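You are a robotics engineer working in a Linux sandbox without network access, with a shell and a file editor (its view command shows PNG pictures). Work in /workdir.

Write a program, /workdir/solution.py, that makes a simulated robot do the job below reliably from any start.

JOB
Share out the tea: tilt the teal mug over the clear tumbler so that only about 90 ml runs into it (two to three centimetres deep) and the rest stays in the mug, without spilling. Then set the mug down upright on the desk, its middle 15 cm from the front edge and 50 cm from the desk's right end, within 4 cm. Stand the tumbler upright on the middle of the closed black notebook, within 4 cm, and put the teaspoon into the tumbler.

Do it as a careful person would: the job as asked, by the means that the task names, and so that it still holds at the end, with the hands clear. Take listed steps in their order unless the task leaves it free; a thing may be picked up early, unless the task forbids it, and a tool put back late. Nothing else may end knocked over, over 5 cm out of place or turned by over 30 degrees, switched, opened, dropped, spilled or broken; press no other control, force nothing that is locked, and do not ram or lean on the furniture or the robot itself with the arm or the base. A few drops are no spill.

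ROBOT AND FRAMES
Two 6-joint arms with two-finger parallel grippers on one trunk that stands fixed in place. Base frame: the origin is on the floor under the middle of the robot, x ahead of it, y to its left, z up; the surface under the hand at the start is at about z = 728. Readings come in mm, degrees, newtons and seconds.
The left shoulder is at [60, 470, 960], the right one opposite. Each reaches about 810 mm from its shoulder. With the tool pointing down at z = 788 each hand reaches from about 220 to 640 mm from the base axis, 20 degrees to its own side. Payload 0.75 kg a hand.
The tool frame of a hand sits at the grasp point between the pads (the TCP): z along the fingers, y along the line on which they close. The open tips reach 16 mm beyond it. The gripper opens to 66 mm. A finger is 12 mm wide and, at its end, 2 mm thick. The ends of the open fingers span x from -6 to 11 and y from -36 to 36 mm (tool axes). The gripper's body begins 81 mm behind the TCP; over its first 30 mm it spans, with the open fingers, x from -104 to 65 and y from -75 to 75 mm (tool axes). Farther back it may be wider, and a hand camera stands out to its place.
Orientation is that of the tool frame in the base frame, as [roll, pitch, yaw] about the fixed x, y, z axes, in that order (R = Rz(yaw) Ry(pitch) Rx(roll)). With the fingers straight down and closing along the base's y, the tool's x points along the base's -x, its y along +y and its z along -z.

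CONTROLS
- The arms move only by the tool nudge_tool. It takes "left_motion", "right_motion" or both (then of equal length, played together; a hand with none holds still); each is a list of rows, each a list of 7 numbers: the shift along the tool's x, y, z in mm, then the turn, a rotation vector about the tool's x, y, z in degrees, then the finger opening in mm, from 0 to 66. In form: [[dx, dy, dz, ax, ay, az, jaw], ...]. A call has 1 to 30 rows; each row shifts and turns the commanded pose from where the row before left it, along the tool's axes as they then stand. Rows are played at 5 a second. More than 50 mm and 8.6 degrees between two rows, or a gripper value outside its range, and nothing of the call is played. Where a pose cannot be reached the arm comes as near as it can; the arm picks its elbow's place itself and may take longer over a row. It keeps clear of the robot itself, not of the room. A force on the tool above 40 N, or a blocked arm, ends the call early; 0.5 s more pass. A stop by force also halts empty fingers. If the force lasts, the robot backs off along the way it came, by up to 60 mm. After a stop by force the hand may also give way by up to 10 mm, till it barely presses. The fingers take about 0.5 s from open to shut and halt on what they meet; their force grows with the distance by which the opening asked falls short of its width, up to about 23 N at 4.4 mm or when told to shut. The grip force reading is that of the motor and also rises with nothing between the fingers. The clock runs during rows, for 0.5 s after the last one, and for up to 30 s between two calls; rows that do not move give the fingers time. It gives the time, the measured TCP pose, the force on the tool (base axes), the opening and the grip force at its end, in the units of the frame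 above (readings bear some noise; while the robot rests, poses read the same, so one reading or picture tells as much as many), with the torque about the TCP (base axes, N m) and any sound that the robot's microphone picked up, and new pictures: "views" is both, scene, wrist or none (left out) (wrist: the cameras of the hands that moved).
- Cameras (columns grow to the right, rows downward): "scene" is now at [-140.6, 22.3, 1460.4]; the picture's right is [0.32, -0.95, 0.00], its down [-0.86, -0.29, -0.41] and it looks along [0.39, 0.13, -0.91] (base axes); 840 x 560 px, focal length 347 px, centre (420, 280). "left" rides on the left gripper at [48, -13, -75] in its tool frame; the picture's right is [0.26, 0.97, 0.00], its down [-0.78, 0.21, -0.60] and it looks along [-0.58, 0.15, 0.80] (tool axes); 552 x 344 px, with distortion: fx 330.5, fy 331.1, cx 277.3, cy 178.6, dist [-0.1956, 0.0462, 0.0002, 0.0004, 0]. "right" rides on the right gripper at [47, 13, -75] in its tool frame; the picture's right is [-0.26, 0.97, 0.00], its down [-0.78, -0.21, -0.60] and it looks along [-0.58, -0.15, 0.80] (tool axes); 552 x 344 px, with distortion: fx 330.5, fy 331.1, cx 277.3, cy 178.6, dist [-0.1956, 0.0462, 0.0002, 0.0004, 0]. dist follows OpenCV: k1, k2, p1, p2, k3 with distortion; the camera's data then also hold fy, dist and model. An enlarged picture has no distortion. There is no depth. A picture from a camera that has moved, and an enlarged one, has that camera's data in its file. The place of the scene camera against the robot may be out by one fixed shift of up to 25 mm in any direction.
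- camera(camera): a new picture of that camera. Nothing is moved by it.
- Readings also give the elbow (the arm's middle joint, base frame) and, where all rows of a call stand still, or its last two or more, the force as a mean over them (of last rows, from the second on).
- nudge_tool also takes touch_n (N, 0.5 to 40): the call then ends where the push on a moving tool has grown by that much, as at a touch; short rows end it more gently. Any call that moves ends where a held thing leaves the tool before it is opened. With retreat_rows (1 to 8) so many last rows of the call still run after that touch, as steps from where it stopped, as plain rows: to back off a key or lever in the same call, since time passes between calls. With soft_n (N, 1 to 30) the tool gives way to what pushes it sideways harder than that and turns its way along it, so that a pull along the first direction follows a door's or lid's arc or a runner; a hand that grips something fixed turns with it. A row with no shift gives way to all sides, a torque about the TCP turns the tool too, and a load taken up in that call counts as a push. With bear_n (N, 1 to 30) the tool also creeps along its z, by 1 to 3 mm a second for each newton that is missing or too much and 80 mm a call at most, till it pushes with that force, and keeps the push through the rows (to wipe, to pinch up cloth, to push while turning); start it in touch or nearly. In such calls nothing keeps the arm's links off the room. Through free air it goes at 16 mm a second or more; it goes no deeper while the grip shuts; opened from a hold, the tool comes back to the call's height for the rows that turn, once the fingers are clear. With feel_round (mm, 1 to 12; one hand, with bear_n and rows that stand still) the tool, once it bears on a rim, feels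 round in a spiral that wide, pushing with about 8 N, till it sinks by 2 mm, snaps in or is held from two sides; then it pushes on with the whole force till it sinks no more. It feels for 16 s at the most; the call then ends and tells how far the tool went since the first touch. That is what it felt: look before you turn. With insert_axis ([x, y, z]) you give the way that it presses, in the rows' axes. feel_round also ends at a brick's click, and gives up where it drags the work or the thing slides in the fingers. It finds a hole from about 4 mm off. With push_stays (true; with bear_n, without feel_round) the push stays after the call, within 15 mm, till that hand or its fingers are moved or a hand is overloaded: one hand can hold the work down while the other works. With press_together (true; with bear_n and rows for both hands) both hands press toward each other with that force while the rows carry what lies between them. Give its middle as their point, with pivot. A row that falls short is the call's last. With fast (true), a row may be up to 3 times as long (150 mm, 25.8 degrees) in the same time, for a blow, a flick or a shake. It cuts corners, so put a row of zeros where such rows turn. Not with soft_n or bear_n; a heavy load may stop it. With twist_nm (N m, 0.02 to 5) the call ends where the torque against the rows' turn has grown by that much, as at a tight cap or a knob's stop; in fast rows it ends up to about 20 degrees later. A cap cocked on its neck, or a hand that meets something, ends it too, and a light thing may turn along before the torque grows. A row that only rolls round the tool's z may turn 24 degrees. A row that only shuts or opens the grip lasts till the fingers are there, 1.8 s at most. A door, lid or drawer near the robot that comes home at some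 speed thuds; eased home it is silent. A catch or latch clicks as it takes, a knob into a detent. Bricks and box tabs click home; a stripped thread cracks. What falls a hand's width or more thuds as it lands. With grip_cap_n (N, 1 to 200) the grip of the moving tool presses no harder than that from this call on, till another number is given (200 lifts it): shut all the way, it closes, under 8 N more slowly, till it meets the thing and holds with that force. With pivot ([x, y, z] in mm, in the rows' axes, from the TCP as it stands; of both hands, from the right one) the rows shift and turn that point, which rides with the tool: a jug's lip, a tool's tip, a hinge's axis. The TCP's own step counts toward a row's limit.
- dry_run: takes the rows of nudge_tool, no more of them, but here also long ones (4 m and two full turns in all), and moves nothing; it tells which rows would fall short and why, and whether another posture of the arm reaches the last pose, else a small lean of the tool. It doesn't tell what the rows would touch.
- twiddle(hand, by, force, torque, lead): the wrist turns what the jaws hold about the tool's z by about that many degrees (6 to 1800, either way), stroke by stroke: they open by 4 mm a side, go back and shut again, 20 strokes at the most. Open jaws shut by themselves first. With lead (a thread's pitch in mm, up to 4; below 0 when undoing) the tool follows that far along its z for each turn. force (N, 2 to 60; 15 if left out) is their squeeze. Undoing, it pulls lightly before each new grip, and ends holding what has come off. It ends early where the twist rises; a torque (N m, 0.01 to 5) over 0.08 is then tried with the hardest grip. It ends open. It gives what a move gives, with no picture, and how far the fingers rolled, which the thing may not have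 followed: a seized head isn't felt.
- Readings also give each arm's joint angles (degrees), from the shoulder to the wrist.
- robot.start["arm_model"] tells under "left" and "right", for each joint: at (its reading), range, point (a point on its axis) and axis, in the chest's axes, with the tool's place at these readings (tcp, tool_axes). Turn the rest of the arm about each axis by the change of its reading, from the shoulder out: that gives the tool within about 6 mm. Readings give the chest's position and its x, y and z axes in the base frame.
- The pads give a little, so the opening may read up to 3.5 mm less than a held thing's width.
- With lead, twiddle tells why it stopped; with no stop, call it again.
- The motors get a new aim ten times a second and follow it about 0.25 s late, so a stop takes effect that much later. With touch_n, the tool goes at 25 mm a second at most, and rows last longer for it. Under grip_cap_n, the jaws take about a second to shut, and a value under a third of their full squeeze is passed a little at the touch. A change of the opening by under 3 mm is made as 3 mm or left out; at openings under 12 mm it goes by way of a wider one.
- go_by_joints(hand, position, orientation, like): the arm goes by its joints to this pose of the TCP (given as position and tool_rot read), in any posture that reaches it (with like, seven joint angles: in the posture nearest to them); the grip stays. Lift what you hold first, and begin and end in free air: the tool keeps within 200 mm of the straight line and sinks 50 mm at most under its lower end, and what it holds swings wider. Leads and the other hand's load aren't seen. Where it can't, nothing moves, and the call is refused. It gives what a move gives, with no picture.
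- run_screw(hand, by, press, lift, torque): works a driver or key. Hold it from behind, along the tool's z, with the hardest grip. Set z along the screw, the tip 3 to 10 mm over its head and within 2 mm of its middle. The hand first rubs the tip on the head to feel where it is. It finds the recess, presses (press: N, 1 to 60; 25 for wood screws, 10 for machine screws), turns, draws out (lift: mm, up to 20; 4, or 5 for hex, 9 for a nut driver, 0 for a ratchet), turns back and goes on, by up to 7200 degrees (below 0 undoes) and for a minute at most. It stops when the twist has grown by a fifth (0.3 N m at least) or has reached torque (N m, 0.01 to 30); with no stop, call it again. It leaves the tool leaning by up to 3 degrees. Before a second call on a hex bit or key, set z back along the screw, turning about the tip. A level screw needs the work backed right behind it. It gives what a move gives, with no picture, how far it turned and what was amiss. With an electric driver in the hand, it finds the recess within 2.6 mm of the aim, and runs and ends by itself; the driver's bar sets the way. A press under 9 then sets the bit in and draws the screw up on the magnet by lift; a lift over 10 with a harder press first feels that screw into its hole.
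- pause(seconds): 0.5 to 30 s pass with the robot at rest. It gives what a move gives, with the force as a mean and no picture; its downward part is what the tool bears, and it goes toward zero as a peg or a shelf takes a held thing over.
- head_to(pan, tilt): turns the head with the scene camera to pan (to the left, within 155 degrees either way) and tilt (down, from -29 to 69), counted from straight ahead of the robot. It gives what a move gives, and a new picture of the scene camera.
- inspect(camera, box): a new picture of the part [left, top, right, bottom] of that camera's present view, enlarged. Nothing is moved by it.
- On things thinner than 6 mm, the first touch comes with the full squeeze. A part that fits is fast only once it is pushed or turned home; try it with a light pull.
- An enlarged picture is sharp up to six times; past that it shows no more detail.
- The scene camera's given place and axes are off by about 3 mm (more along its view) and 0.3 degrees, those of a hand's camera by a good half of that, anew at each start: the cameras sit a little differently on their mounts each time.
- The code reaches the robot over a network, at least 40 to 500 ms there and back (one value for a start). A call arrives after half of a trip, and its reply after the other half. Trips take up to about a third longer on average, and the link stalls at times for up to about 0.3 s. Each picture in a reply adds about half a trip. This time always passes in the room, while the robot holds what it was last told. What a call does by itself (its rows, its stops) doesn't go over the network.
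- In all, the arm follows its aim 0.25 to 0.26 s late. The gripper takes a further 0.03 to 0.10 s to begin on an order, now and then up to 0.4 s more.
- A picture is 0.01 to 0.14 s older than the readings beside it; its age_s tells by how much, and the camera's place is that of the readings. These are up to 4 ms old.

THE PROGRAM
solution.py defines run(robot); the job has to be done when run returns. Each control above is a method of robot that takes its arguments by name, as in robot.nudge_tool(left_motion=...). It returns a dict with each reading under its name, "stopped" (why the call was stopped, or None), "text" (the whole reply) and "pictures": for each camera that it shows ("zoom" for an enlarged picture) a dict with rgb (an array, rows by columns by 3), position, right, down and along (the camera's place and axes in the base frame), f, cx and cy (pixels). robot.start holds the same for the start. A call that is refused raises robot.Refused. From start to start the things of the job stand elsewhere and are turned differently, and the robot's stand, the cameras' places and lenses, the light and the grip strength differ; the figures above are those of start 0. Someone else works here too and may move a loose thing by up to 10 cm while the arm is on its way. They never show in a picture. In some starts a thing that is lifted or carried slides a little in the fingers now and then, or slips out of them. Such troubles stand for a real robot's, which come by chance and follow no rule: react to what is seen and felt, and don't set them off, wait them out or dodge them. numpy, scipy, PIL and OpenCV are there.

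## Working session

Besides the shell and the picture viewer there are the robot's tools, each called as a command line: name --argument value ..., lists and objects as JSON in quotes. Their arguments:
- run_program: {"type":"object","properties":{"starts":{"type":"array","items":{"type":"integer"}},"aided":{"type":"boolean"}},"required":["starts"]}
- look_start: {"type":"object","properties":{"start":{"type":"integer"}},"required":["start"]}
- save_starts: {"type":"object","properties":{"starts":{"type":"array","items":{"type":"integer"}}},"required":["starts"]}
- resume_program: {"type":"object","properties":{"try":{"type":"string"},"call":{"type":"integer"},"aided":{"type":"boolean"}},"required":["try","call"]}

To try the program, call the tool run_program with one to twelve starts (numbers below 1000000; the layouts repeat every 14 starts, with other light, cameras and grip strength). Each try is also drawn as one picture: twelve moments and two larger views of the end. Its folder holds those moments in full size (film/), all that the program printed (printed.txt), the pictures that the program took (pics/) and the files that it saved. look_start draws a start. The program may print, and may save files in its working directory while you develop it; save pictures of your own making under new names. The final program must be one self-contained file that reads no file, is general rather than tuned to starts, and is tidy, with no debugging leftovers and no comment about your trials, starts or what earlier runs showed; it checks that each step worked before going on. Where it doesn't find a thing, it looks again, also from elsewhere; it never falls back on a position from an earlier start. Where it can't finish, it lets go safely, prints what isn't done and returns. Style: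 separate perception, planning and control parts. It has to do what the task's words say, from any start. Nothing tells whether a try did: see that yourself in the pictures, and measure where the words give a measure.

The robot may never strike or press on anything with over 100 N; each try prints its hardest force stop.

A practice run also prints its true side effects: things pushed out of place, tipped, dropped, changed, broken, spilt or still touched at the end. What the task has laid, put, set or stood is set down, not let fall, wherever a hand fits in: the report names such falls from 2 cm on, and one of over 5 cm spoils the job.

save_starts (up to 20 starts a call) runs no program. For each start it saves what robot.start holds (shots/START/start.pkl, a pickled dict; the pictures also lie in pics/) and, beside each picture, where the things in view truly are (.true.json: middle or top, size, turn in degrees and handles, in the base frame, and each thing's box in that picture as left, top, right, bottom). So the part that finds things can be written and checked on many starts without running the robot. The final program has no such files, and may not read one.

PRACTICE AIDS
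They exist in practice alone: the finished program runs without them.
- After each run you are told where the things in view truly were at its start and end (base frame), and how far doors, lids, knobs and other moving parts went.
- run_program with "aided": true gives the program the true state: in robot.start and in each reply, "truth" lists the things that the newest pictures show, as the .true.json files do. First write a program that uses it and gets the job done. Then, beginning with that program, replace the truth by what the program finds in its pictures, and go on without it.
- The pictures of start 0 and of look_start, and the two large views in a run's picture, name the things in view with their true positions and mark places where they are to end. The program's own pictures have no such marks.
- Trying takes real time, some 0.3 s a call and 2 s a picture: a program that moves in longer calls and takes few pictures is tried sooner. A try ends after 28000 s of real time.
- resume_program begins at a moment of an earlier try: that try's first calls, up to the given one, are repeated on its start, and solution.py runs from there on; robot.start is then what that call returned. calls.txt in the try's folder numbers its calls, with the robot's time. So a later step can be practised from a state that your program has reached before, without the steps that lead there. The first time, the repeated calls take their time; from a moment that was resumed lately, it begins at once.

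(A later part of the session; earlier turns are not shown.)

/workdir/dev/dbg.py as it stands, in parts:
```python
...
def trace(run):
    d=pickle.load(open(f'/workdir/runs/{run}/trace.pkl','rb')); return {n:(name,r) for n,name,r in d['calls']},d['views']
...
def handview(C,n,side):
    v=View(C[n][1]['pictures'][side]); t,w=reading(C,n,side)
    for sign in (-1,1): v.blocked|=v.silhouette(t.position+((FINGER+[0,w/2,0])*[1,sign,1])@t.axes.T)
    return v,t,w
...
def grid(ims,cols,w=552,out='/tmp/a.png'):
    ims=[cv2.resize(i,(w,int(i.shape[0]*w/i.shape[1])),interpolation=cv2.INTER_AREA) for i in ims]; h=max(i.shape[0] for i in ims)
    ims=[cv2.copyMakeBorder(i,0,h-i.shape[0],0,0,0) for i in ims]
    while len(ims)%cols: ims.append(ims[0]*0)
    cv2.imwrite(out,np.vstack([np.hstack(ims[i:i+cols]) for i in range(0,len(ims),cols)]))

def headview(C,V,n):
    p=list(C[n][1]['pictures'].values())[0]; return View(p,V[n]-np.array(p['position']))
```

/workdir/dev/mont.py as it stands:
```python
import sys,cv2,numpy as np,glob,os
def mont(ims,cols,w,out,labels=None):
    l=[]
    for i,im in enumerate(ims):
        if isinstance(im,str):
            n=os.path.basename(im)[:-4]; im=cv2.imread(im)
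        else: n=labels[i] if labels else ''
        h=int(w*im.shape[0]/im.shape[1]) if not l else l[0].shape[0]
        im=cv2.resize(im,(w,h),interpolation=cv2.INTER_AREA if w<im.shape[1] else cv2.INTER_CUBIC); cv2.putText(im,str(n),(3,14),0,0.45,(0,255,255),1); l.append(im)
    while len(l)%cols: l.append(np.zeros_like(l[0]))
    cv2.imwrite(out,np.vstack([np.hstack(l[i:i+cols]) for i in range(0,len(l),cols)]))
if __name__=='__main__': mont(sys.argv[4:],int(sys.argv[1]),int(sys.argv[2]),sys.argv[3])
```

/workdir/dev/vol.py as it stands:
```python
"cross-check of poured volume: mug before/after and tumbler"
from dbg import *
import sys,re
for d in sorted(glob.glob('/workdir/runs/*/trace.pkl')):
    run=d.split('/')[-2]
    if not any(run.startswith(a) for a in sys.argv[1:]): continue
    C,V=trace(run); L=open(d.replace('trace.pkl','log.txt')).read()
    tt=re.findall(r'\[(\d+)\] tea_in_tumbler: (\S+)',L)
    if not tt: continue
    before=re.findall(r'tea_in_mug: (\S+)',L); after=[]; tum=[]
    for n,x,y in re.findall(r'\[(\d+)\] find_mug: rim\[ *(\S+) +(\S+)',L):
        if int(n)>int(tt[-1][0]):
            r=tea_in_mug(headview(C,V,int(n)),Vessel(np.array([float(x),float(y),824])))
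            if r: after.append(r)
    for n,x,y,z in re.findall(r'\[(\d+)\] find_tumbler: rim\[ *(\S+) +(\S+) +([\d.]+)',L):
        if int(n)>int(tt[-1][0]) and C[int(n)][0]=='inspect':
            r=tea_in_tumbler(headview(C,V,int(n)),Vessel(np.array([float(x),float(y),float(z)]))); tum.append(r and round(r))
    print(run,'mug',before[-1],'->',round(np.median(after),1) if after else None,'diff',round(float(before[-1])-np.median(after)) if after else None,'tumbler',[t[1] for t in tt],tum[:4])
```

run_program --starts '[6,10,11,13,12,4]' --aided true

```text
start 6: the program ran to its end; ended at 353 s after 186 calls; force stops 0; side effects: none; picture: runs/020_start6/film.png
truly, at the start (base frame, mm): mug middle [345.0, -184.0, 775.0], turned 23.0 degrees; tumbler middle [331.0, -39.0, 774.0], turned 104.0 degrees; desk front top [335.0, -150.0, 728.0], turned -90.0 degrees; notebook middle [392.0, 122.0, 734.0], turned 92.0 degrees; teaspoon middle [297.0, 301.0, 735.0], turned -107.0 degrees; memory card middle [496.0, -218.0, 729.0], turned -78.0 degrees; monitor power button middle [671.0, -265.0, 868.0], slid to -0.0 (shut 0.0, open 2.0); enter key middle [534.0, -160.0, 736.0], slid to -0.0 (shut 0.0, open 2.0); keypad point key middle [534.0, -142.0, 736.0], slid to -0.0 (shut 0.0, open 2.0); keypad equals key middle [553.0, -159.0, 738.0], slid to -0.0 (shut 0.0, open 2.0); keypad three key middle [552.0, -142.0, 738.0], slid to -0.0 (shut 0.0, open 2.0); keypad zero key middle [533.0, -116.0, 736.0], slid to -0.0 (shut 0.0, open 2.0); keypad plus key middle [571.0, -159.0, 739.0], slid to -0.0 (shut 0.0, open 2.0); keypad two key middle [552.0, -124.0, 738.0], slid to -0.0 (shut 0.0, open 2.0); usb stick middle [579.0, -222.0, 732.0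], turned -105.0 degrees; space bar middle [529.0, 93.0, 736.0], slid to -0.0 (shut 0.0, open 2.0)
truly, at the end (base frame, mm): mug middle [360.0, -323.0, 775.0], turned 13.0 degrees; tumbler middle [393.0, 125.0, 787.0], turned 123.0 degrees; desk front top [335.0, -150.0, 728.0], turned -90.0 degrees; notebook middle [392.0, 122.0, 734.0], turned 92.0 degrees; teaspoon middle [386.0, 115.0, 809.0], turned 61.0 degrees; microfibre cloth middle [379.0, 644.0, 731.0], its own corners [[214.0, 814.0, 731.0], [211.0, 490.0, 732.0], [535.0, 482.0, 731.0], [537.0, 805.0, 733.0]], 100% lying open; wireless mouse middle [595.0, -388.0, 752.0], turned -104.0 degrees; condenser microphone middle [550.0, -580.0, 738.0], turned 87.0 degrees; memory card middle [496.0, -218.0, 729.0], turned -78.0 degrees; mouse pad middle [580.0, -396.0, 729.0], turned -98.0 degrees; right mouse button middle [619.0, -410.0, 762.0], slid to -0.0 (shut 0.0, open 1.0); floppy disk middle [595.0, 555.0, 730.0], turned -84.0 degrees; headphone volume knob middle [668.0, -540.0, 849.0], turned to 0.0 degrees (shut 0.0, open 270.0); main volume knob middle [673.0, -511.0, 842.0], turned to 45.0 degrees (shut 0.0, open 270.0); monitor mix knob middle [686.0, -442.0, 848.0], turned to 135.0 degrees (shut 0.0, open 270.0); left mouse button middle [627.0, -380.0, 762.0], slid to -0.0 (shut 0.0, open 1.0)
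truly, parts that move: monitor power button slides from 0 (shut) to 2 (open) mm: -0 at the start, -0 to -0 on the way, -0 at the end; enter key slides from 0 (shut) to 2 (open) mm: -0 at the start, -0 to -0 on the way, -0 at the end; keypad point key slides from 0 (shut) to 2 (open) mm: -0 at the start, -0 to -0 on the way, -0 at the end; keypad equals key slides from 0 (shut) to 2 (open) mm: -0 at the start, -0 to -0 on the way, -0 at the end; keypad three key slides from 0 (shut) to 2 (open) mm: -0 at the start, -0 to -0 on the way, -0 at the end; keypad zero key slides from 0 (shut) to 2 (open) mm: -0 at the start, -0 to -0 on the way, -0 at the end; keypad plus key slides from 0 (shut) to 2 (open) mm: -0 at the start, -0 to -0 on the way, -0 at the end; keypad two key slides from 0 (shut) to 2 (open) mm: -0 at the start, -0 to -0 on the way, -0 at the end
While sharing the tea: the tumbler is not where it was.
The tumbler holds 80 ml.
The job is done.

start 10: the program ran to its end; ended at 238 s after 136 calls; force stops 0; side effects: none; picture: runs/020_start10/film.png
truly, at the start (base frame, mm): mug middle [359.0, -246.0, 775.0], turned 139.0 degrees; tumbler middle [323.0, -74.0, 774.0], turned -174.0 degrees; desk front top [335.0, -100.0, 728.0], turned -90.0 degrees; notebook middle [357.0, 96.0, 734.0], turned 108.0 degrees; teaspoon middle [411.0, 294.0, 735.0], turned -72.0 degrees; altgr key middle [530.0, 73.0, 736.0], slid to -0.0 (shut 0.0, open 2.0); menu key middle [531.0, 50.0, 736.0], slid to -0.0 (shut 0.0, open 2.0); right ctrl key middle [531.0, 27.0, 736.0], slid to -0.0 (shut 0.0, open 2.0); left key middle [532.0, 1.0, 736.0], slid to -0.0 (shut 0.0, open 2.0); space bar middle [529.0, 143.0, 736.0], slid to -0.0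 (shut 0.0, open 2.0); down key middle [532.0, -16.0, 736.0], slid to -0.0 (shut 0.0, open 2.0); slash key middle [549.0, 64.0, 738.0], slid to -0.0 (shut 0.0, open 2.0); point key middle [549.0, 82.0, 738.0], slid to -0.0 (shut 0.0, open 2.0); comma key middle [549.0, 99.0, 738.0], slid to -0.0 (shut 0.0, open 2.0); right shift key middle [550.0, 36.0, 738.0], slid to -0.0 (shut 0.0, open 2.0); memory card middle [496.0, -168.0, 729.0], turned -78.0 degrees
truly, at the end (base frame, mm): mug middle [351.0, -269.0, 775.0], turned -156.0 degrees; tumbler middle [350.0, 89.0, 787.0], turned 179.0 degrees; desk front top [335.0, -100.0, 728.0], turned -90.0 degrees; notebook middle [357.0, 96.0, 734.0], turned 108.0 degrees; teaspoon middle [339.0, 83.0, 808.0], turned 34.0 degrees; microfibre cloth middle [379.0, 694.0, 731.0], its own corners [[214.0, 864.0, 731.0], [212.0, 540.0, 732.0], [535.0, 532.0, 731.0], [537.0, 855.0, 733.0]], 100% lying open; condenser microphone middle [550.0, -530.0, 738.0], turned 87.0 degrees; headphone volume knob middle [668.0, -490.0, 849.0], turned to 0.0 degrees (shut 0.0, open 270.0); wireless mouse middle [595.0, -338.0, 752.0], turned -104.0 degrees; mouse pad middle [580.0, -346.0, 729.0], turned -98.0 degrees; main volume knob middle [673.0, -461.0, 842.0], turned to 45.0 degrees (shut 0.0, open 270.0); right mouse button middle [619.0, -360.0, 762.0], slid to -0.0 (shut 0.0, open 1.0)
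truly, parts that move: altgr key slides from 0 (shut) to 2 (open) mm: -0 at the start, -0 to -0 on the way, -0 at the end; menu key slides from 0 (shut) to 2 (open) mm: -0 at the start, -0 to -0 on the way, -0 at the end; right ctrl key slides from 0 (shut) to 2 (open) mm: -0 at the start, -0 to -0 on the way, -0 at the end; left key slides from 0 (shut) to 2 (open) mm: -0 at the start, -0 to -0 on the way, -0 at the end; space bar slides from 0 (shut) to 2 (open) mm: -0 at the start, -0 to -0 on the way, -0 at the end; down key slides from 0 (shut) to 2 (open) mm: -0 at the start, -0 to -0 on the way, -0 at the end; slash key slides from 0 (shut) to 2 (open) mm: -0 at the start, -0 to -0 on the way, -0 at the end; point key slides from 0 (shut) to 2 (open) mm: -0 at the start, -0 to -0 on the way, -0 at the end
The tumbler holds 79 ml.
The job is done.

start 11: the program ran to its end; ended at 791 s after 495 calls; force stops 0; side effects: none; picture: runs/020_start11/film.png
truly, at the start (base frame, mm): mug middle [297.0, -190.0, 775.0], turned 62.0 degrees; tumbler middle [305.0, -33.0, 774.0], turned -82.0 degrees; desk front top [335.0, -100.0, 728.0], turned -90.0 degrees; notebook middle [385.0, 107.0, 734.0], turned -90.0 degrees; teaspoon middle [311.0, 321.0, 735.0], turned 77.0 degrees; space bar middle [529.0, 143.0, 736.0], slid to -0.0 (shut 0.0, open 2.0); altgr key middle [530.0, 74.0, 736.0], slid to -0.0 (shut 0.0, open 2.0); menu key middle [531.0, 50.0, 736.0], slid to -0.0 (shut 0.0, open 2.0); memory card middle [496.0, -168.0, 729.0], turned -78.0 degrees; m key middle [548.0, 117.0, 738.0], slid to -0.0 (shut 0.0, open 2.0); comma key middle [549.0, 100.0, 738.0], slid to -0.0 (shut 0.0, open 2.0); right ctrl key middle [531.0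, 27.0, 736.0], slid to -0.0 (shut 0.0, open 2.0); n key middle [548.0, 135.0, 738.0], slid to -0.0 (shut 0.0, open 2.0); point key middle [549.0, 82.0, 738.0], slid to -0.0 (shut 0.0, open 2.0); b key middle [547.0, 152.0, 738.0], slid to -0.0 (shut 0.0, open 2.0); slash key middle [549.0, 64.0, 738.0], slid to -0.0 (shut 0.0, open 2.0)
truly, at the end (base frame, mm): mug middle [359.0, -275.0, 775.0], turned 166.0 degrees; tumbler middle [376.0, 103.0, 787.0], turned -79.0 degrees; desk front top [335.0, -100.0, 728.0], turned -90.0 degrees; notebook middle [385.0, 107.0, 734.0], turned -90.0 degrees; teaspoon middle [311.0, 321.0, 735.0], turned 77.0 degrees; microfibre cloth middle [379.0, 694.0, 731.0], its own corners [[213.0, 864.0, 731.0], [211.0, 540.0, 732.0], [534.0, 532.0, 731.0], [536.0, 855.0, 733.0]], 100% lying open; condenser microphone middle [550.0, -530.0, 738.0], turned 87.0 degrees; wireless mouse middle [595.0, -338.0, 752.0], turned -104.0 degrees; headphone volume knob middle [668.0, -490.0, 849.0], turned to 0.0 degrees (shut 0.0, open 270.0); mouse pad middle [580.0, -346.0, 729.0], turned -98.0 degrees; main volume knob middle [673.0, -461.0, 842.0], turned to 45.0 degrees (shut 0.0, open 270.0); right mouse button middle [620.0, -360.0, 762.0], slid to -0.0 (shut 0.0, open 1.0); headphone plug middle [678.0, -492.0, 822.0], turned -100.0 degrees; monitor mix knob middle [686.0, -392.0, 848.0], turned to 135.0 degrees (shut 0.0, open 270.0); input two gain knob middle [689.0, -373.0, 849.0], turned to 0.0 degrees (shut 0.0, open 270.0); left mouse button middle [627.0, -330.0, 762.0], slid to -0.0 (shut 0.0, open 1.0)
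truly, parts that move: space bar slides from 0 (shut) to 2 (open) mm: -0 at the start, -0 to -0 on the way, -0 at the end; altgr key slides from 0 (shut) to 2 (open) mm: -0 at the start, -0 to -0 on the way, -0 at the end; menu key slides from 0 (shut) to 2 (open) mm: -0 at the start, -0 to -0 on the way, -0 at the end; m key slides from 0 (shut) to 2 (open) mm: -0 at the start, -0 to -0 on the way, -0 at the end; comma key slides from 0 (shut) to 2 (open) mm: -0 at the start, -0 to -0 on the way, -0 at the end; right ctrl key slides from 0 (shut) to 2 (open) mm: -0 at the start, -0 to -0 on the way, -0 at the end; n key slides from 0 (shut) to 2 (open) mm: -0 at the start, -0 to -0 on the way, -0 at the end; point key slides from 0 (shut) to 2 (open) mm: -0 at the start, -0 to -0 on the way, -0 at the end
The tumbler holds 75 ml.
The tumbler holds 99 ml.
While setting down the mug: the tumbler is not to be found.
While setting down the mug: the tumbler is not to be found.
While setting down the mug: the tumbler is not to be found.
While setting down the mug: the tumbler is not to be found.
While setting down the mug: the tumbler is not to be found.
While setting down the mug: the tumbler is not to be found.
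While setting down the mug: the tumbler is not to be found.
While setting down the mug: the tumbler is not to be found.
While setting down the mug: the tumbler is not to be found.
While setting down the mug: the tumbler is not to be found.
While setting down the mug: the tumbler is not to be found.
While setting down the mug: the tumbler is not to be found.
While setting down the mug: the tumbler is not to be found.
While setting down the mug: the tumbler is not to be found.
While setting down the mug: the tumbler is not to be found.
While setting down the mug: the tumbler is not to be found.
Not done: setting down the mug, standing the tumbler on the notebook, putting the teaspoon into the tumbler

start 13: the program ran to its end; ended at 274 s after 156 calls; force stops 0; side effects: none; picture: runs/020_start13/film.png
truly, at the start (base frame, mm): mug middle [348.0, -197.0, 775.0], turned -139.0 degrees; tumbler middle [315.0, -60.0, 774.0], turned -8.0 degrees; desk front top [335.0, -100.0, 728.0], turned -90.0 degrees; notebook middle [391.0, 122.0, 734.0], turned -92.0 degrees; teaspoon middle [343.0, 312.0, 735.0], turned -136.0 degrees; memory card middle [496.0, -168.0, 729.0], turned -78.0 degrees; monitor power button middle [671.0, -215.0, 868.0], slid to -0.0 (shut 0.0, open 2.0); enter key middle [534.0, -109.0, 736.0], slid to -0.0 (shut 0.0, open 2.0); keypad point key middle [534.0, -92.0, 736.0], slid to -0.0 (shut 0.0, open 2.0); keypad equals key middle [553.0, -109.0, 738.0], slid to -0.0 (shut 0.0, open 2.0); usb stick middle [579.0, -172.0, 732.0], turned -105.0 degrees; keypad three key middle [553.0, -91.0, 738.0], slid to -0.0 (shut 0.0, open 2.0); keypad zero key middle [533.0, -65.0, 736.0], slid to -0.0 (shut 0.0, open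 2.0); keypad plus key middle [571.0, -109.0, 739.0], slid to -0.0 (shut 0.0, open 2.0); keypad two key middle [552.0, -74.0, 738.0], slid to -0.0 (shut 0.0, open 2.0); keypad six key middle [571.0, -91.0, 739.0], slid to -0.0 (shut 0.0, open 2.0)
truly, at the end (base frame, mm): mug middle [368.0, -275.0, 775.0], turned -12.0 degrees; tumbler middle [384.0, 116.0, 787.0], turned -18.0 degrees; desk front top [335.0, -100.0, 728.0], turned -90.0 degrees; notebook middle [391.0, 122.0, 734.0], turned -92.0 degrees; teaspoon middle [373.0, 109.0, 808.0], turned 46.0 degrees; microfibre cloth middle [379.0, 694.0, 731.0], its own corners [[213.0, 864.0, 731.0], [211.0, 540.0, 732.0], [534.0, 532.0, 731.0], [536.0, 855.0, 733.0]], 100% lying open; condenser microphone middle [550.0, -530.0, 738.0], turned 87.0 degrees; headphone volume knob middle [668.0, -490.0, 849.0], turned to 0.0 degrees (shut 0.0, open 270.0); wireless mouse middle [595.0, -338.0, 752.0], turned -104.0 degrees; main volume knob middle [673.0, -461.0, 842.0], turned to 45.0 degrees (shut 0.0, open 270.0); mouse pad middle [580.0, -346.0, 729.0], turned -98.0 degrees; right mouse button middle [620.0, -360.0, 762.0], slid to -0.0 (shut 0.0, open 1.0); headphone plug middle [678.0, -492.0, 822.0], turned -100.0 degrees; monitor mix knob middle [686.0, -392.0, 848.0], turned to 135.0 degrees (shut 0.0, open 270.0); input two gain knob middle [689.0, -373.0, 849.0], turned to 0.0 degrees (shut 0.0, open 270.0); input two release tab middle [693.0, -352.0, 857.0], turned to -0.0 degrees (shut 0.0, open 30.0)
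truly, parts that move: monitor power button slides from 0 (shut) to 2 (open) mm: -0 at the start, -0 to -0 on the way, -0 at the end; enter key slides from 0 (shut) to 2 (open) mm: -0 at the start, -0 to -0 on the way, -0 at the end; keypad point key slides from 0 (shut) to 2 (open) mm: -0 at the start, -0 to -0 on the way, -0 at the end; keypad equals key slides from 0 (shut) to 2 (open) mm: -0 at the start, -0 to -0 on the way, -0 at the end; keypad three key slides from 0 (shut) to 2 (open) mm: -0 at the start, -0 to -0 on the way, -0 at the end; keypad zero key slides from 0 (shut) to 2 (open) mm: -0 at the start, -0 to -0 on the way, -0 at the end; keypad plus key slides from 0 (shut) to 2 (open) mm: -0 at the start, -0 to -0 on the way, -0 at the end; keypad two key slides from 0 (shut) to 2 (open) mm: -0 at the start, -0 to -0 on the way, -0 at the end
The tumbler holds 88 ml.
While setting down the mug: the tumbler is not to be found.
The job is done.

start 12: the program ran to its end; ended at 242 s after 128 calls; force stops 0; side effects: none; picture: runs/020_start12/film.png
truly, at the start (base frame, mm): mug middle [294.0, -145.0, 775.0], turned 61.0 degrees; tumbler middle [379.0, 14.0, 774.0], turned 138.0 degrees; desk front top [335.0, -50.0, 728.0], turned -90.0 degrees; notebook middle [323.0, 187.0, 734.0], turned 74.0 degrees; teaspoon middle [269.0, 402.0, 735.0], turned 129.0 degrees; memory card middle [496.0, -118.0, 729.0], turned -78.0 degrees; enter key middle [534.0, -59.0, 736.0], slid to -0.0 (shut 0.0, open 2.0); keypad point key middle [534.0, -42.0, 736.0], slid to -0.0 (shut 0.0, open 2.0); keypad equals key middle [553.0, -59.0, 738.0], slid to -0.0 (shut 0.0, open 2.0); keypad zero key middle [533.0, -15.0, 736.0],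 slid to -0.0 (shut 0.0, open 2.0); keypad three key middle [553.0, -41.0, 738.0], slid to -0.0 (shut 0.0, open 2.0); keypad two key middle [552.0, -24.0, 738.0], slid to -0.0 (shut 0.0, open 2.0); monitor power button middle [671.0, -165.0, 868.0], slid to -0.0 (shut 0.0, open 2.0); keypad plus key middle [571.0, -59.0, 739.0], slid to -0.0 (shut 0.0, open 2.0); right key middle [533.0, 16.0, 736.0], slid to -0.0 (shut 0.0, open 2.0); keypad one key middle [552.0, -6.0, 738.0], slid to -0.0 (shut 0.0, open 2.0)
truly, at the end (base frame, mm): mug middle [358.0, -227.0, 775.0], turned -172.0 degrees; tumbler middle [338.0, 193.0, 787.0], turned 164.0 degrees; desk front top [335.0, -50.0, 728.0], turned -90.0 degrees; notebook middle [323.0, 187.0, 734.0], turned 74.0 degrees; teaspoon middle [325.0, 192.0, 808.0], turned 8.0 degrees; microfibre cloth middle [379.0, 744.0, 731.0], its own corners [[213.0, 914.0, 731.0], [211.0, 590.0, 732.0], [534.0, 582.0, 731.0], [536.0, 905.0, 733.0]], 100% lying open; condenser microphone middle [550.0, -480.0, 738.0], turned 87.0 degrees; headphone volume knob middle [668.0, -440.0, 849.0], turned to 0.0 degrees (shut 0.0, open 270.0); main volume knob middle [673.0, -411.0, 842.0], turned to 45.0 degrees (shut 0.0, open 270.0); headphone plug middle [678.0, -442.0, 822.0], turned -100.0 degrees; ctrl key middle [527.0, 308.0, 736.0], slid to -0.0 (shut 0.0, open 2.0)
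truly, parts that move: enter key slides from 0 (shut) to 2 (open) mm: -0 at the start, -0 to -0 on the way, -0 at the end; keypad point key slides from 0 (shut) to 2 (open) mm: -0 at the start, -0 to -0 on the way, -0 at the end; keypad equals key slides from 0 (shut) to 2 (open) mm: -0 at the start, -0 to -0 on the way, -0 at the end; keypad zero key slides from 0 (shut) to 2 (open) mm: -0 at the start, -0 to -0 on the way, -0 at the end; keypad three key slides from 0 (shut) to 2 (open) mm: -0 at the start, -0 to -0 on the way, -0 at the end; keypad two key slides from 0 (shut) to 2 (open) mm: -0 at the start, -0 to -0 on the way, -0 at the end; monitor power button slides from 0 (shut) to 2 (open) mm: -0 at the start, -0 to -0 on the way, -0 at the end; keypad plus key slides from 0 (shut) to 2 (open) mm: -0 at the start, -0 to -0 on the way, -0 at the end
The tumbler holds 85 ml.
The job is done.

start 4: the program ran to its end; ended at 358 s after 179 calls; force stops 1, the hardest at 40 N; side effects: none; picture: runs/020_start4/film.png
truly, at the start (base frame, mm): mug middle [366.0, -262.0, 775.0], turned -95.0 degrees; tumbler middle [286.0, -134.0, 774.0], turned 113.0 degrees; desk front top [335.0, -100.0, 728.0], turned -90.0 degrees; notebook middle [387.0, 112.0, 734.0], turned -180.0 degrees; teaspoon middle [308.0, 350.0, 735.0], turned -27.0 degrees; memory card middle [496.0, -168.0, 729.0], turned -78.0 degrees; monitor power button middle [671.0, -215.0, 868.0], slid to -0.0 (shut 0.0, open 2.0); altgr key middle [530.0, 73.0, 736.0], slid to -0.0 (shut 0.0, open 2.0); menu key middle [531.0, 50.0, 736.0], slid to -0.0 (shut 0.0, open 2.0); space bar middle [529.0, 143.0, 736.0], slid to -0.0 (shut 0.0, open 2.0); enter key middle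 [534.0, -110.0, 736.0], slid to -0.0 (shut 0.0, open 2.0); right ctrl key middle [531.0, 27.0, 736.0], slid to -0.0 (shut 0.0, open 2.0); comma key middle [549.0, 99.0, 738.0], slid to -0.0 (shut 0.0, open 2.0); point key middle [549.0, 82.0, 738.0], slid to -0.0 (shut 0.0, open 2.0); m key middle [548.0, 117.0, 738.0], slid to -0.0 (shut 0.0, open 2.0); slash key middle [549.0, 64.0, 738.0], slid to -0.0 (shut 0.0, open 2.0)
truly, at the end (base frame, mm): mug middle [352.0, -270.0, 775.0], turned 153.0 degrees; tumbler middle [382.0, 91.0, 787.0], turned -51.0 degrees; desk front top [335.0, -100.0, 728.0], turned -90.0 degrees; notebook middle [387.0, 112.0, 734.0], turned -180.0 degrees; teaspoon middle [373.0, 81.0, 808.0], turned 48.0 degrees; microfibre cloth middle [379.0, 694.0, 731.0], its own corners [[214.0, 864.0, 731.0], [212.0, 540.0, 732.0], [535.0, 532.0, 731.0], [537.0, 855.0, 733.0]], 100% lying open; condenser microphone middle [550.0, -530.0, 738.0], turned 87.0 degrees; headphone volume knob middle [668.0, -490.0, 849.0], turned to 0.0 degrees (shut 0.0, open 270.0); main volume knob middle [673.0, -461.0, 842.0], turned to 45.0 degrees (shut 0.0, open 270.0); wireless mouse middle [595.0, -338.0, 752.0], turned -104.0 degrees; mouse pad middle [580.0, -346.0, 729.0], turned -98.0 degrees; right mouse button middle [619.0, -360.0, 762.0], slid to -0.0 (shut 0.0, open 1.0); headphone plug middle [678.0, -492.0, 822.0], turned -100.0 degrees; monitor mix knob middle [686.0, -392.0, 848.0], turned to 135.0 degrees (shut 0.0, open 270.0)
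truly, parts that move: monitor power button slides from 0 (shut) to 2 (open) mm: -0 at the start, -0 to -0 on the way, -0 at the end; altgr key slides from 0 (shut) to 2 (open) mm: -0 at the start, -0 to -0 on the way, -0 at the end; menu key slides from 0 (shut) to 2 (open) mm: -0 at the start, -0 to -0 on the way, -0 at the end; space bar slides from 0 (shut) to 2 (open) mm: -0 at the start, -0 to -0 on the way, -0 at the end; enter key slides from 0 (shut) to 2 (open) mm: -0 at the start, -0 to -0 on the way, -0 at the end; right ctrl key slides from 0 (shut) to 2 (open) mm: -0 at the start, -0 to -0 on the way, -0 at the end; comma key slides from 0 (shut) to 2 (open) mm: -0 at the start, -0 to -0 on the way, -0 at the end; point key slides from 0 (shut) to 2 (open) mm: -0 at the start, -0 to -0 on the way, -0 at the end
The tumbler holds 97 ml.
While standing the tumbler on the notebook: the rim has slid too far in the fingers.
While standing the tumbler on the notebook: a place is out of reach.
While putting the teaspoon into the tumbler: the left arm was stopped in row 1 (left hand): the force on the tool passed its limit at 40 N (the readings are from after the stop).
The job is done.
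```

```bash
cd /workdir/dev; python vol.py 020; for s in 6 11 13 4; do echo == $s; grep -n -B4 -E "MISHAP|STOPPED" ../runs/020_start$s/log.txt | grep -v -E " [lr] n=" | cut -c1-170 | head -22; done
```

```text
020_start10 mug 151.8 -> None diff None tumbler ['78.8'] [85, 80, 78, 87]
020_start11 mug 138.1 -> None diff None tumbler ['75.1', '99.1'] [101, 154, 153, 153]
020_start12 mug 145.1 -> None diff None tumbler ['85.4'] [88, 84, 82, 90]
020_start13 mug 151.2 -> None diff None tumbler ['87.6'] [94, 153, 88, 87]
020_start4 mug 139.2 -> None diff None tumbler ['97.0'] [100, 100, 93, 92]
020_start6 mug 151.1 -> None diff None tumbler ['80.5'] [85, 80, 79, 85]
== 6
59-  [46] find_held_mug: rim[323.9  -8.2 894.5] tilt 44.3@-80 hNone q=0.81 pic=46
60-  sighted grip [ 37.5  -2.8 -23.5] [  3.2   4.7 -57. ] drift [ 0.9 -0.9  0.8]
61-  [46] find_tumbler: None q=0.22 pic=46
62:MISHAP in pour the tumbler is not where it was
63:MISHAP in share_tea the tumbler is not where it was
== 11
== 13
== 4
102-  [79] find_held_rim: rim[ 282.2 -136.5  816.5] tilt 1.3@-49 hNone q=0.59 pic=79
103-  grip [36.4  1.5 40.8] [ -0.8  25.5 -51.3] drift [-3.5 -3.4 -1.6]
104:MISHAP in take_vessel the rim has slid too far in the fingers
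105:MISHAP in move_tumbler the rim has slid too far in the fingers
--
107-put_back [79] mug[352.0, -270.0, 775.0]/153.0/0 tum[281.0, -137.0, 841.0]/108.0/8 not[387.0, 112.0, 734.0]/-180.0/0 tea[308.0, 350.0, 735.0]/-27.0/0
108-  [80] find_held_rim: rim[ 282.5 -141.9  793.8] tilt 16.8@75 hNone q=0.59 pic=80
109-  grip [37.5 15.5 62.2] [  0.    8.9 -56.6] drift [-3.5 -3.4 -1.6]
110-stand [80] mug[352.0, -270.0, 775.0]/153.0/0 tum[282.0, -137.0, 842.0]/108.0/9 not[387.0, 112.0, 734.0]/-180.0/0 tea[308.0, 350.0, 735.0]/-27.0/0
111:MISHAP in stand a place is out of reach
112:MISHAP in put_back a place is out of reach
113:MISHAP in recover a place is out of reach
--
187:STOPPED stopped in row 1 (left hand): the force on the tool passed its limit at 40 N (the readings are from after the stop); the commanded pose is now the measured on
189:MISHAP in take_spoon the left arm was stopped in row 1 (left hand): the force on the tool passed its limit at 40 N (the readings are from after the stop)
190:MISHAP in put_spoon the left arm was stopped in row 1 (left hand): the force on the tool passed its limit at 40 N (the readings are from after the stop)
```

```bash
cd /workdir/dev; grep -n -E "find_tumbler|^[a-z_]+ \[" ../runs/020_start11/log.txt | sed -n '12,30p' | cut -c1-150;  grep -n -E "find_tumbler" ../runs/020_start13/log.txt | tail -22 | cut -c1-150
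```

```text
71:  [53] find_tumbler: rim[304.8 -29.2 818.7] tilt 0.0@0 hNone q=0.83 pic=53
82:  [60] find_tumbler: rim[305.  -29.3 818.7] tilt 0.0@0 hNone q=0.77 pic=60
89:stand_mug [65] mug[274.0, 33.0, 917.0]/173.0/45 tum[305.0, -33.0, 774.0]/-82.0/0 not[385.0, 107.0, 734.0]/-90.0/0 tea[311.0, 321.0, 735.0]/77.0/0
98:stand [70] mug[354.0, -270.0, 822.0]/167.0/1 tum[305.0, -33.0, 774.0]/-82.0/0 not[385.0, 107.0, 734.0]/-90.0/0 tea[311.0, 321.0, 735.0]/77.0/0
109:recover [80] mug[359.0, -275.0, 775.0]/166.0/0 tum[305.0, -33.0, 774.0]/-82.0/0 not[385.0, 107.0, 734.0]/-90.0/0 tea[311.0, 321.0, 735.0]/77.0/0
113:  [85] find_tumbler: rim[304.5 -29.2 818.7] tilt 0.0@0 hNone q=0.88 pic=85
115:move_tumbler [86] mug[359.0, -275.0, 775.0]/166.0/0 tum[305.0, -33.0, 774.0]/-82.0/0 not[385.0, 107.0, 734.0]/-90.0/0 tea[311.0, 321.0, 735.0]/77.
117:take_vessel [86] mug[359.0, -275.0, 775.0]/166.0/0 tum[305.0, -33.0, 774.0]/-82.0/0 not[385.0, 107.0, 734.0]/-90.0/0 tea[311.0, 321.0, 735.0]/77.0
135:stand [101] mug[359.0, -275.0, 775.0]/166.0/0 tum[385.0, 112.0, 837.0]/-79.0/4 not[385.0, 107.0, 734.0]/-90.0/0 tea[311.0, 321.0, 735.0]/77.0/0
149:recover [114] mug[359.0, -275.0, 775.0]/166.0/0 tum[376.0, 103.0, 787.0]/-79.0/0 not[385.0, 107.0, 734.0]/-90.0/0 tea[311.0, 321.0, 735.0]/77.0/0
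153:  [119] find_tumbler: None q=0.26 pic=119
154:  [120] find_tumbler: None q=0.23 pic=120
155:  [121] find_tumbler: None q=0.34 pic=121
156:  [122] find_tumbler: rim[ 535.4 -225.5  818.7] tilt 0.0@0 hNone q=0.46 pic=122
157:  [123] find_tumbler: None q=0.41 pic=123
158:  [124] find_tumbler: None q=0.31 pic=124
159:  [125] find_tumbler: None q=0.37 pic=125
160:  [126] find_tumbler: rim[ 535.5 -225.8  818.7] tilt 0.0@0 hNone q=0.48 pic=126
161:  [127] find_tumbler: None q=0.38 pic=127
22:  [17] find_tumbler: rim[315.7 -59.9 818.7] tilt 0.0@0 hNone q=0.89 pic=17
23:  [18] find_tumbler: rim[315.7 -59.9 818.7] tilt 0.0@0 hNone q=0.86 pic=18
44:  [34] find_tumbler: rim[315.8 -60.1 818.7] tilt 0.0@0 hNone q=0.83 pic=34
56:  [42] find_tumbler: rim[315.7 -59.8 818.7] tilt 0.0@0 hNone q=0.88 pic=42
88:  [68] find_tumbler: rim[314.3 -60.  818.7] tilt 0.0@0 hNone q=0.91 pic=68
126:  [100] find_tumbler: None q=0.25 pic=100
127:  [101] find_tumbler: None q=0.25 pic=101
128:  [102] find_tumbler: None q=0.33 pic=102
129:  [103] find_tumbler: None q=0.40 pic=103
130:  [104] find_tumbler: None q=0.33 pic=104
131:  [105] find_tumbler: None q=0.39 pic=105
132:  [106] find_tumbler: rim[ 533.3 -230.3  818.7] tilt 0.0@0 hNone q=0.50 pic=106
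133:  [107] find_tumbler: None q=0.42 pic=107
136:  [110] find_tumbler: rim[ 463.4 -131.9  818.7] tilt 0.0@0 hNone q=0.49 pic=109
137:  [111] find_tumbler: None q=0.24 pic=111
140:  [114] find_tumbler: None q=0.44 pic=113
143:  [117] find_tumbler: None q=0.24 pic=116
146:  [120] find_tumbler: None q=0.31 pic=119
149:  [123] find_tumbler: rim[383.7 114.4 831.7] tilt 0.0@0 hNone q=0.50 pic=123
175:  [144] find_tumbler: rim[383.9 114.3 831.7] tilt 0.0@0 hNone q=0.50 pic=144
185:  [154] find_tumbler: rim[384.  114.7 831.7] tilt 0.0@0 hNone q=0.57 pic=154
```

```bash
cd /workdir/dev; python - <<'E'
from dbg import *
ims=[]
for run,n in (('020_start11',119),('020_start13',100),('020_start13',123),('020_start6',46)):
    C,V=trace(run); v=headview(C,V,n); ims.append(v.rgb[:,:,::-1].astype(np.uint8))
C,V=trace('020_start4')
for n in (79,80):
    v,t,w=handview(C,n,list(C[n][1]['pictures'])[0]); ims.append(v.rgb[:,:,::-1].astype(np.uint8))
grid(ims,2,840)
E
```

```text
(no output)
```

View /tmp/a.png

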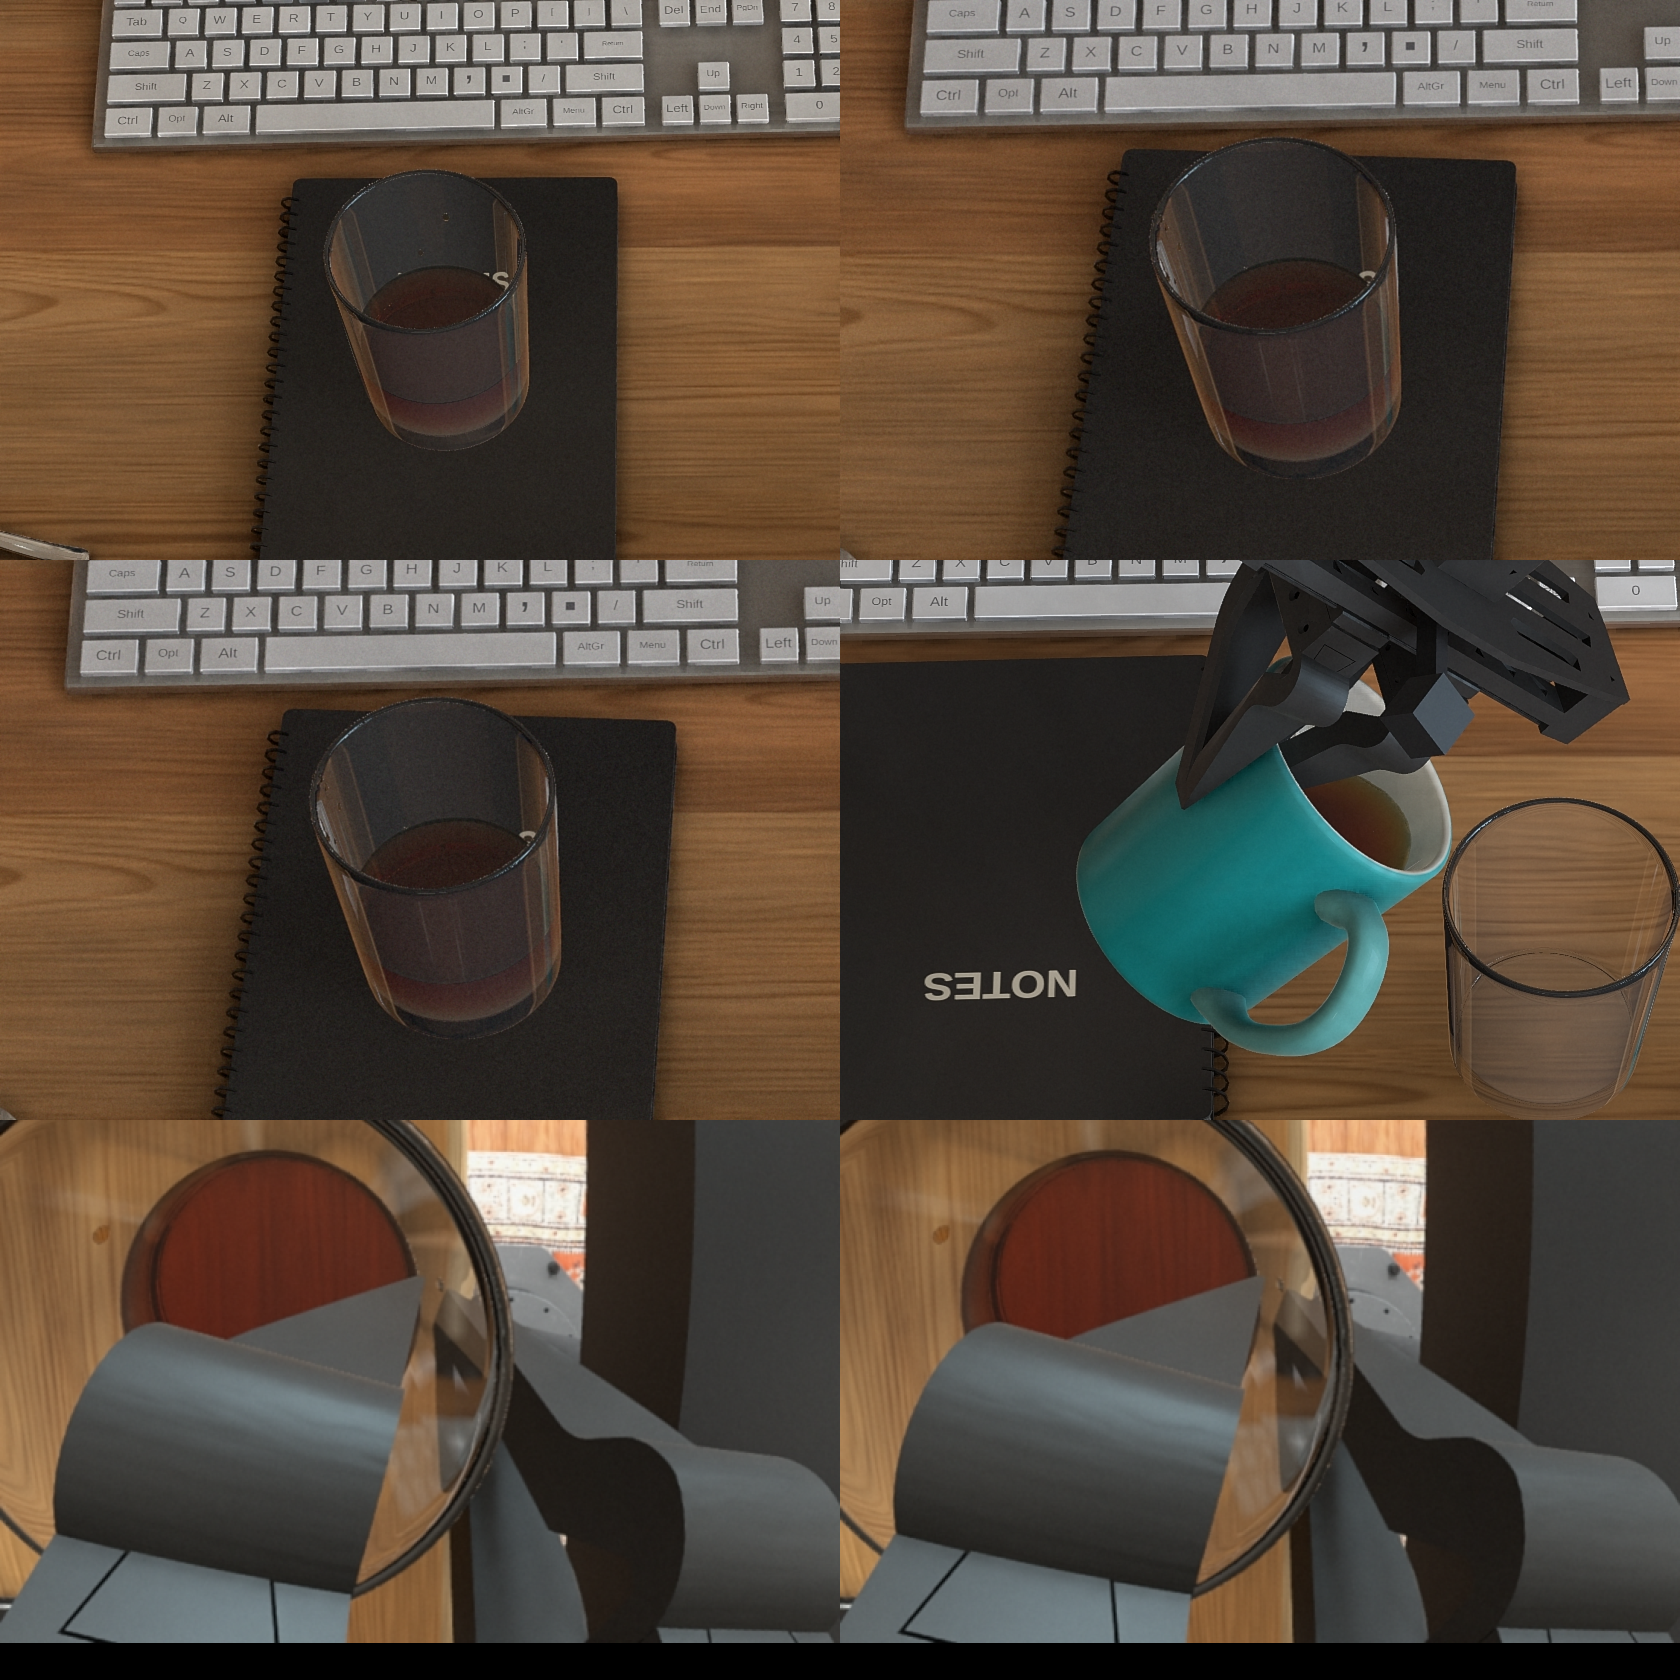

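```bash
cd /workdir/dev; sed -n '88,125p;176,200p' ../runs/020_start4/log.txt | cut -c1-190
```

```text
  choose tumbler 10 left face 165 lean 26
take_vessel [66] mug[352.0, -270.0, 775.0]/153.0/0 tum[286.0, -134.0, 774.0]/113.0/0 not[387.0, 112.0, 734.0]/-180.0/0 tea[308.0, 350.0, 735.0]/-27.0/0
  [67] l n=20 at [443.1 175.9 994.1] err [-3.9 -7.1 -5.4] w=40.1 t=140
  [68] l n=20 at [ 249.8 -128.6  879. ] err [ 0.3  0.1 -0.6] w=40.1 t=145
  [69] find_rim: rim[ 285.5 -134.   816.1] tilt 1.1@-57 hNone q=1.00 pic=69
  [70] l n=7 at [ 246.9 -129.9  838.5] err [-1.7  1.4 -1.6] w=40.1 t=148
  [71] find_rim: rim[ 284.2 -134.4  816.3] tilt 0.5@-154 hNone q=1.00 pic=71
  [72] l n=6 at [ 249.1 -132.   811.6] err [ 1.8 -0.3  3.3] w=40.1 t=150
  [73] l n=2 at [ 248.5 -132.1  809.1] err [ 1.2 -0.4  0.8] w=40.1 t=151
  [74] find_rim: rim[ 282.9 -134.8  817.1] tilt 2.9@-138 hNone q=1.00 pic=74
  [75] l n=4 at [ 246.3 -130.5  793.3] err [0.4 1.6 0.3] w=40.1 t=154
  [76] l n=3 at [ 247.4 -129.8  792.4] err [ 1.6  1.2 -0.8] w=10.1 t=155
  [77] l n=12 at [ 243.4 -126.7  840.6] err [ -4.    3.1 -14.8] w=6.5 t=158
  [78] l n=4 at [ 247.2 -129.4  857.9] err [-0.2  0.4  2.5] w=6.5 t=160
  [79] find_held_rim: rim[ 282.2 -136.5  816.5] tilt 1.3@-49 hNone q=0.59 pic=79
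  grip [36.4  1.5 40.8] [ -0.8  25.5 -51.3] drift [-3.5 -3.4 -1.6]
MISHAP in take_vessel the rim has slid too far in the fingers
MISHAP in move_tumbler the rim has slid too far in the fingers
recover [79] mug[352.0, -270.0, 775.0]/153.0/0 tum[281.0, -137.0, 841.0]/108.0/8 not[387.0, 112.0, 734.0]/-180.0/0 tea[308.0, 350.0, 735.0]/-27.0/0
put_back [79] mug[352.0, -270.0, 775.0]/153.0/0 tum[281.0, -137.0, 841.0]/108.0/8 not[387.0, 112.0, 734.0]/-180.0/0 tea[308.0, 350.0, 735.0]/-27.0/0
  [80] find_held_rim: rim[ 282.5 -141.9  793.8] tilt 16.8@75 hNone q=0.59 pic=80
  grip [37.5 15.5 62.2] [  0.    8.9 -56.6] drift [-3.5 -3.4 -1.6]
stand [80] mug[352.0, -270.0, 775.0]/153.0/0 tum[282.0, -137.0, 842.0]/108.0/9 not[387.0, 112.0, 734.0]/-180.0/0 tea[308.0, 350.0, 735.0]/-27.0/0
MISHAP in stand a place is out of reach
MISHAP in put_back a place is out of reach
MISHAP in recover a place is out of reach
recover [80] mug[352.0, -270.0, 775.0]/153.0/0 tum[282.0, -137.0, 842.0]/108.0/9 not[387.0, 112.0, 734.0]/-180.0/0 tea[308.0, 350.0, 735.0]/-27.0/0
put_back [80] mug[352.0, -270.0, 775.0]/153.0/0 tum[282.0, -137.0, 842.0]/108.0/9 not[387.0, 112.0, 734.0]/-180.0/0 tea[308.0, 350.0, 735.0]/-27.0/0
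  [81] find_held_rim: rim[ 279.9 -133.7  885.5] tilt 5.7@-109 hNone q=0.58 pic=81
  grip [ 32.9   6.8 -26.8] [  0.5  29.8 -48.9] drift [-3.5 -3.4 -1.6]
stand [81] mug[352.0, -270.0, 775.0]/153.0/0 tum[282.0, -137.0, 843.0]/108.0/9 not[387.0, 112.0, 734.0]/-180.0/0 tea[308.0, 350.0, 735.0]/-27.0/0
  [82] l n=9 at [ 252.5 -134.3  814.9] err [ 3.2 -1.4  9.6] w=6.5 t=167
  [83] l n=3 at [ 248.2 -133.   806. ] err [-1.1 -0.1  0.7] w=6.5 t=168
  [84] l n=2 at [ 248.4 -132.5  802.5] err [0.5 0.9 0.3] w=6.5 t=170
  [85] l n=2 at [ 248.3 -132.5  799. ] err [ 0.4  0.9 -0.2] w=6.5 t=171
  [86] l n=2 at [ 248.5 -132.6  797.8] err [0.6 0.8 1.6] w=6.5 t=172
  [87] l n=2 at [ 248.8 -133.5  797.8] err [ 0.9 -0.1  4.6] w=6.5 t=173
  [88] l n=2 at [ 249.  -134.3  797.8] err [ 1.1 -0.9  7.6] w=6.5 t=174
  [132] l n=15 at [269.7 362.5 815.9] err [-0.6 -6.  -1.1] w=65.9 t=274
  [133] find_spoon: [309.  351.3 728. ] yaw 332 q=0.88 m=0.93 pic=133
  [134] l n=8 at [278.4 367.  774.6] err [-2.2  0.6  0.8] w=50.0 t=277
  [135] find_spoon: [308.5 351.  728. ] yaw 332 q=0.95 m=0.92 pic=135
  [136] l n=4 at [280.6 367.6 755.2] err [0.4 1.2 0.4] w=31.9 t=279
  [137] l n=2 at [281.3 367.3 751.9] err [ 0.8 -0.4  0.2] w=31.9 t=280
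  [138] l n=2 at [281.6 367.1 749.4] err [ 1.1 -0.6  0.7] w=31.9 t=281
  [139] l n=2 at [281.8 367.  746.5] err [ 1.3 -0.7  0.8] w=31.9 t=282
  [140] l n=2 at [281.6 367.2 744. ] err [ 1.1 -0.5  1.3] w=32.1 t=284
  [141] l n=2 at [281.8 367.2 743.8] err [ 1.3 -0.5  4.1] w=32.1 t=285
  [142] l n=2 at [282.  367.3 743.6] err [ 1.5 -0.4  6.9] w=32.1 t=286
STOPPED stopped in row 1 (left hand): the force on the tool passed its limit at 40 N (the readings are from after the stop); the commanded pose is now the measured one | 287.1
  [143] l n=2 at [281.8 367.2 743.9] err [-0.2  0.3  0.6] w=31.9 t=287
MISHAP in take_spoon the left arm was stopped in row 1 (left hand): the force on the tool passed its limit at 40 N (the readings are from after the stop)
MISHAP in put_spoon the left arm was stopped in row 1 (left hand): the force on the tool passed its limit at 40 N (the readings are from after the stop)
recover [143] mug[352.0, -270.0, 775.0]/153.0/0 tum[382.0, 91.0, 787.0]/-51.0/0 not[387.0, 112.0, 734.0]/-180.0/0 tea[308.0, 350.0, 735.0]/-27.0/0
  [144] l n=19 at [280.9 369.6 918.7] err [-0.9  2.4  0.7] w=31.9 t=292
  [145] l n=13 at [ 291.5  520.4 1049.5] err [-1.1  1.   0.4] w=31.9 t=295
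  [147] find_mug: rim[ 368.9 -275.5  824. ] tilt 0.0@0 h156 q=0.89 pic=147
  [148] find_tumbler: rim[381.9  91.5 831.7] tilt 0.0@0 hNone q=0.67 pic=148
  [149] find_notebook: [387.7 111.7 741. ] yaw 90 q=0.65 m=0.73 pic=149
put_spoon [149] mug[352.0, -270.0, 775.0]/153.0/0 tum[382.0, 91.0, 787.0]/-51.0/0 not[387.0, 112.0, 734.0]/-180.0/0 tea[308.0, 350.0, 735.0]/-27.0/0
  [150] find_spoon: [310.5 348.8 728. ] yaw 334 q=0.80 m=0.83 pic=150
  choose teaspoon 9 left face -26 lean 10
take_spoon [151] mug[352.0, -270.0, 775.0]/153.0/0 tum[382.0, 91.0, 787.0]/-51.0/0 not[387.0, 112.0, 734.0]/-180.0/0 tea[308.0, 350.0, 735.0]/-27.0/0
```

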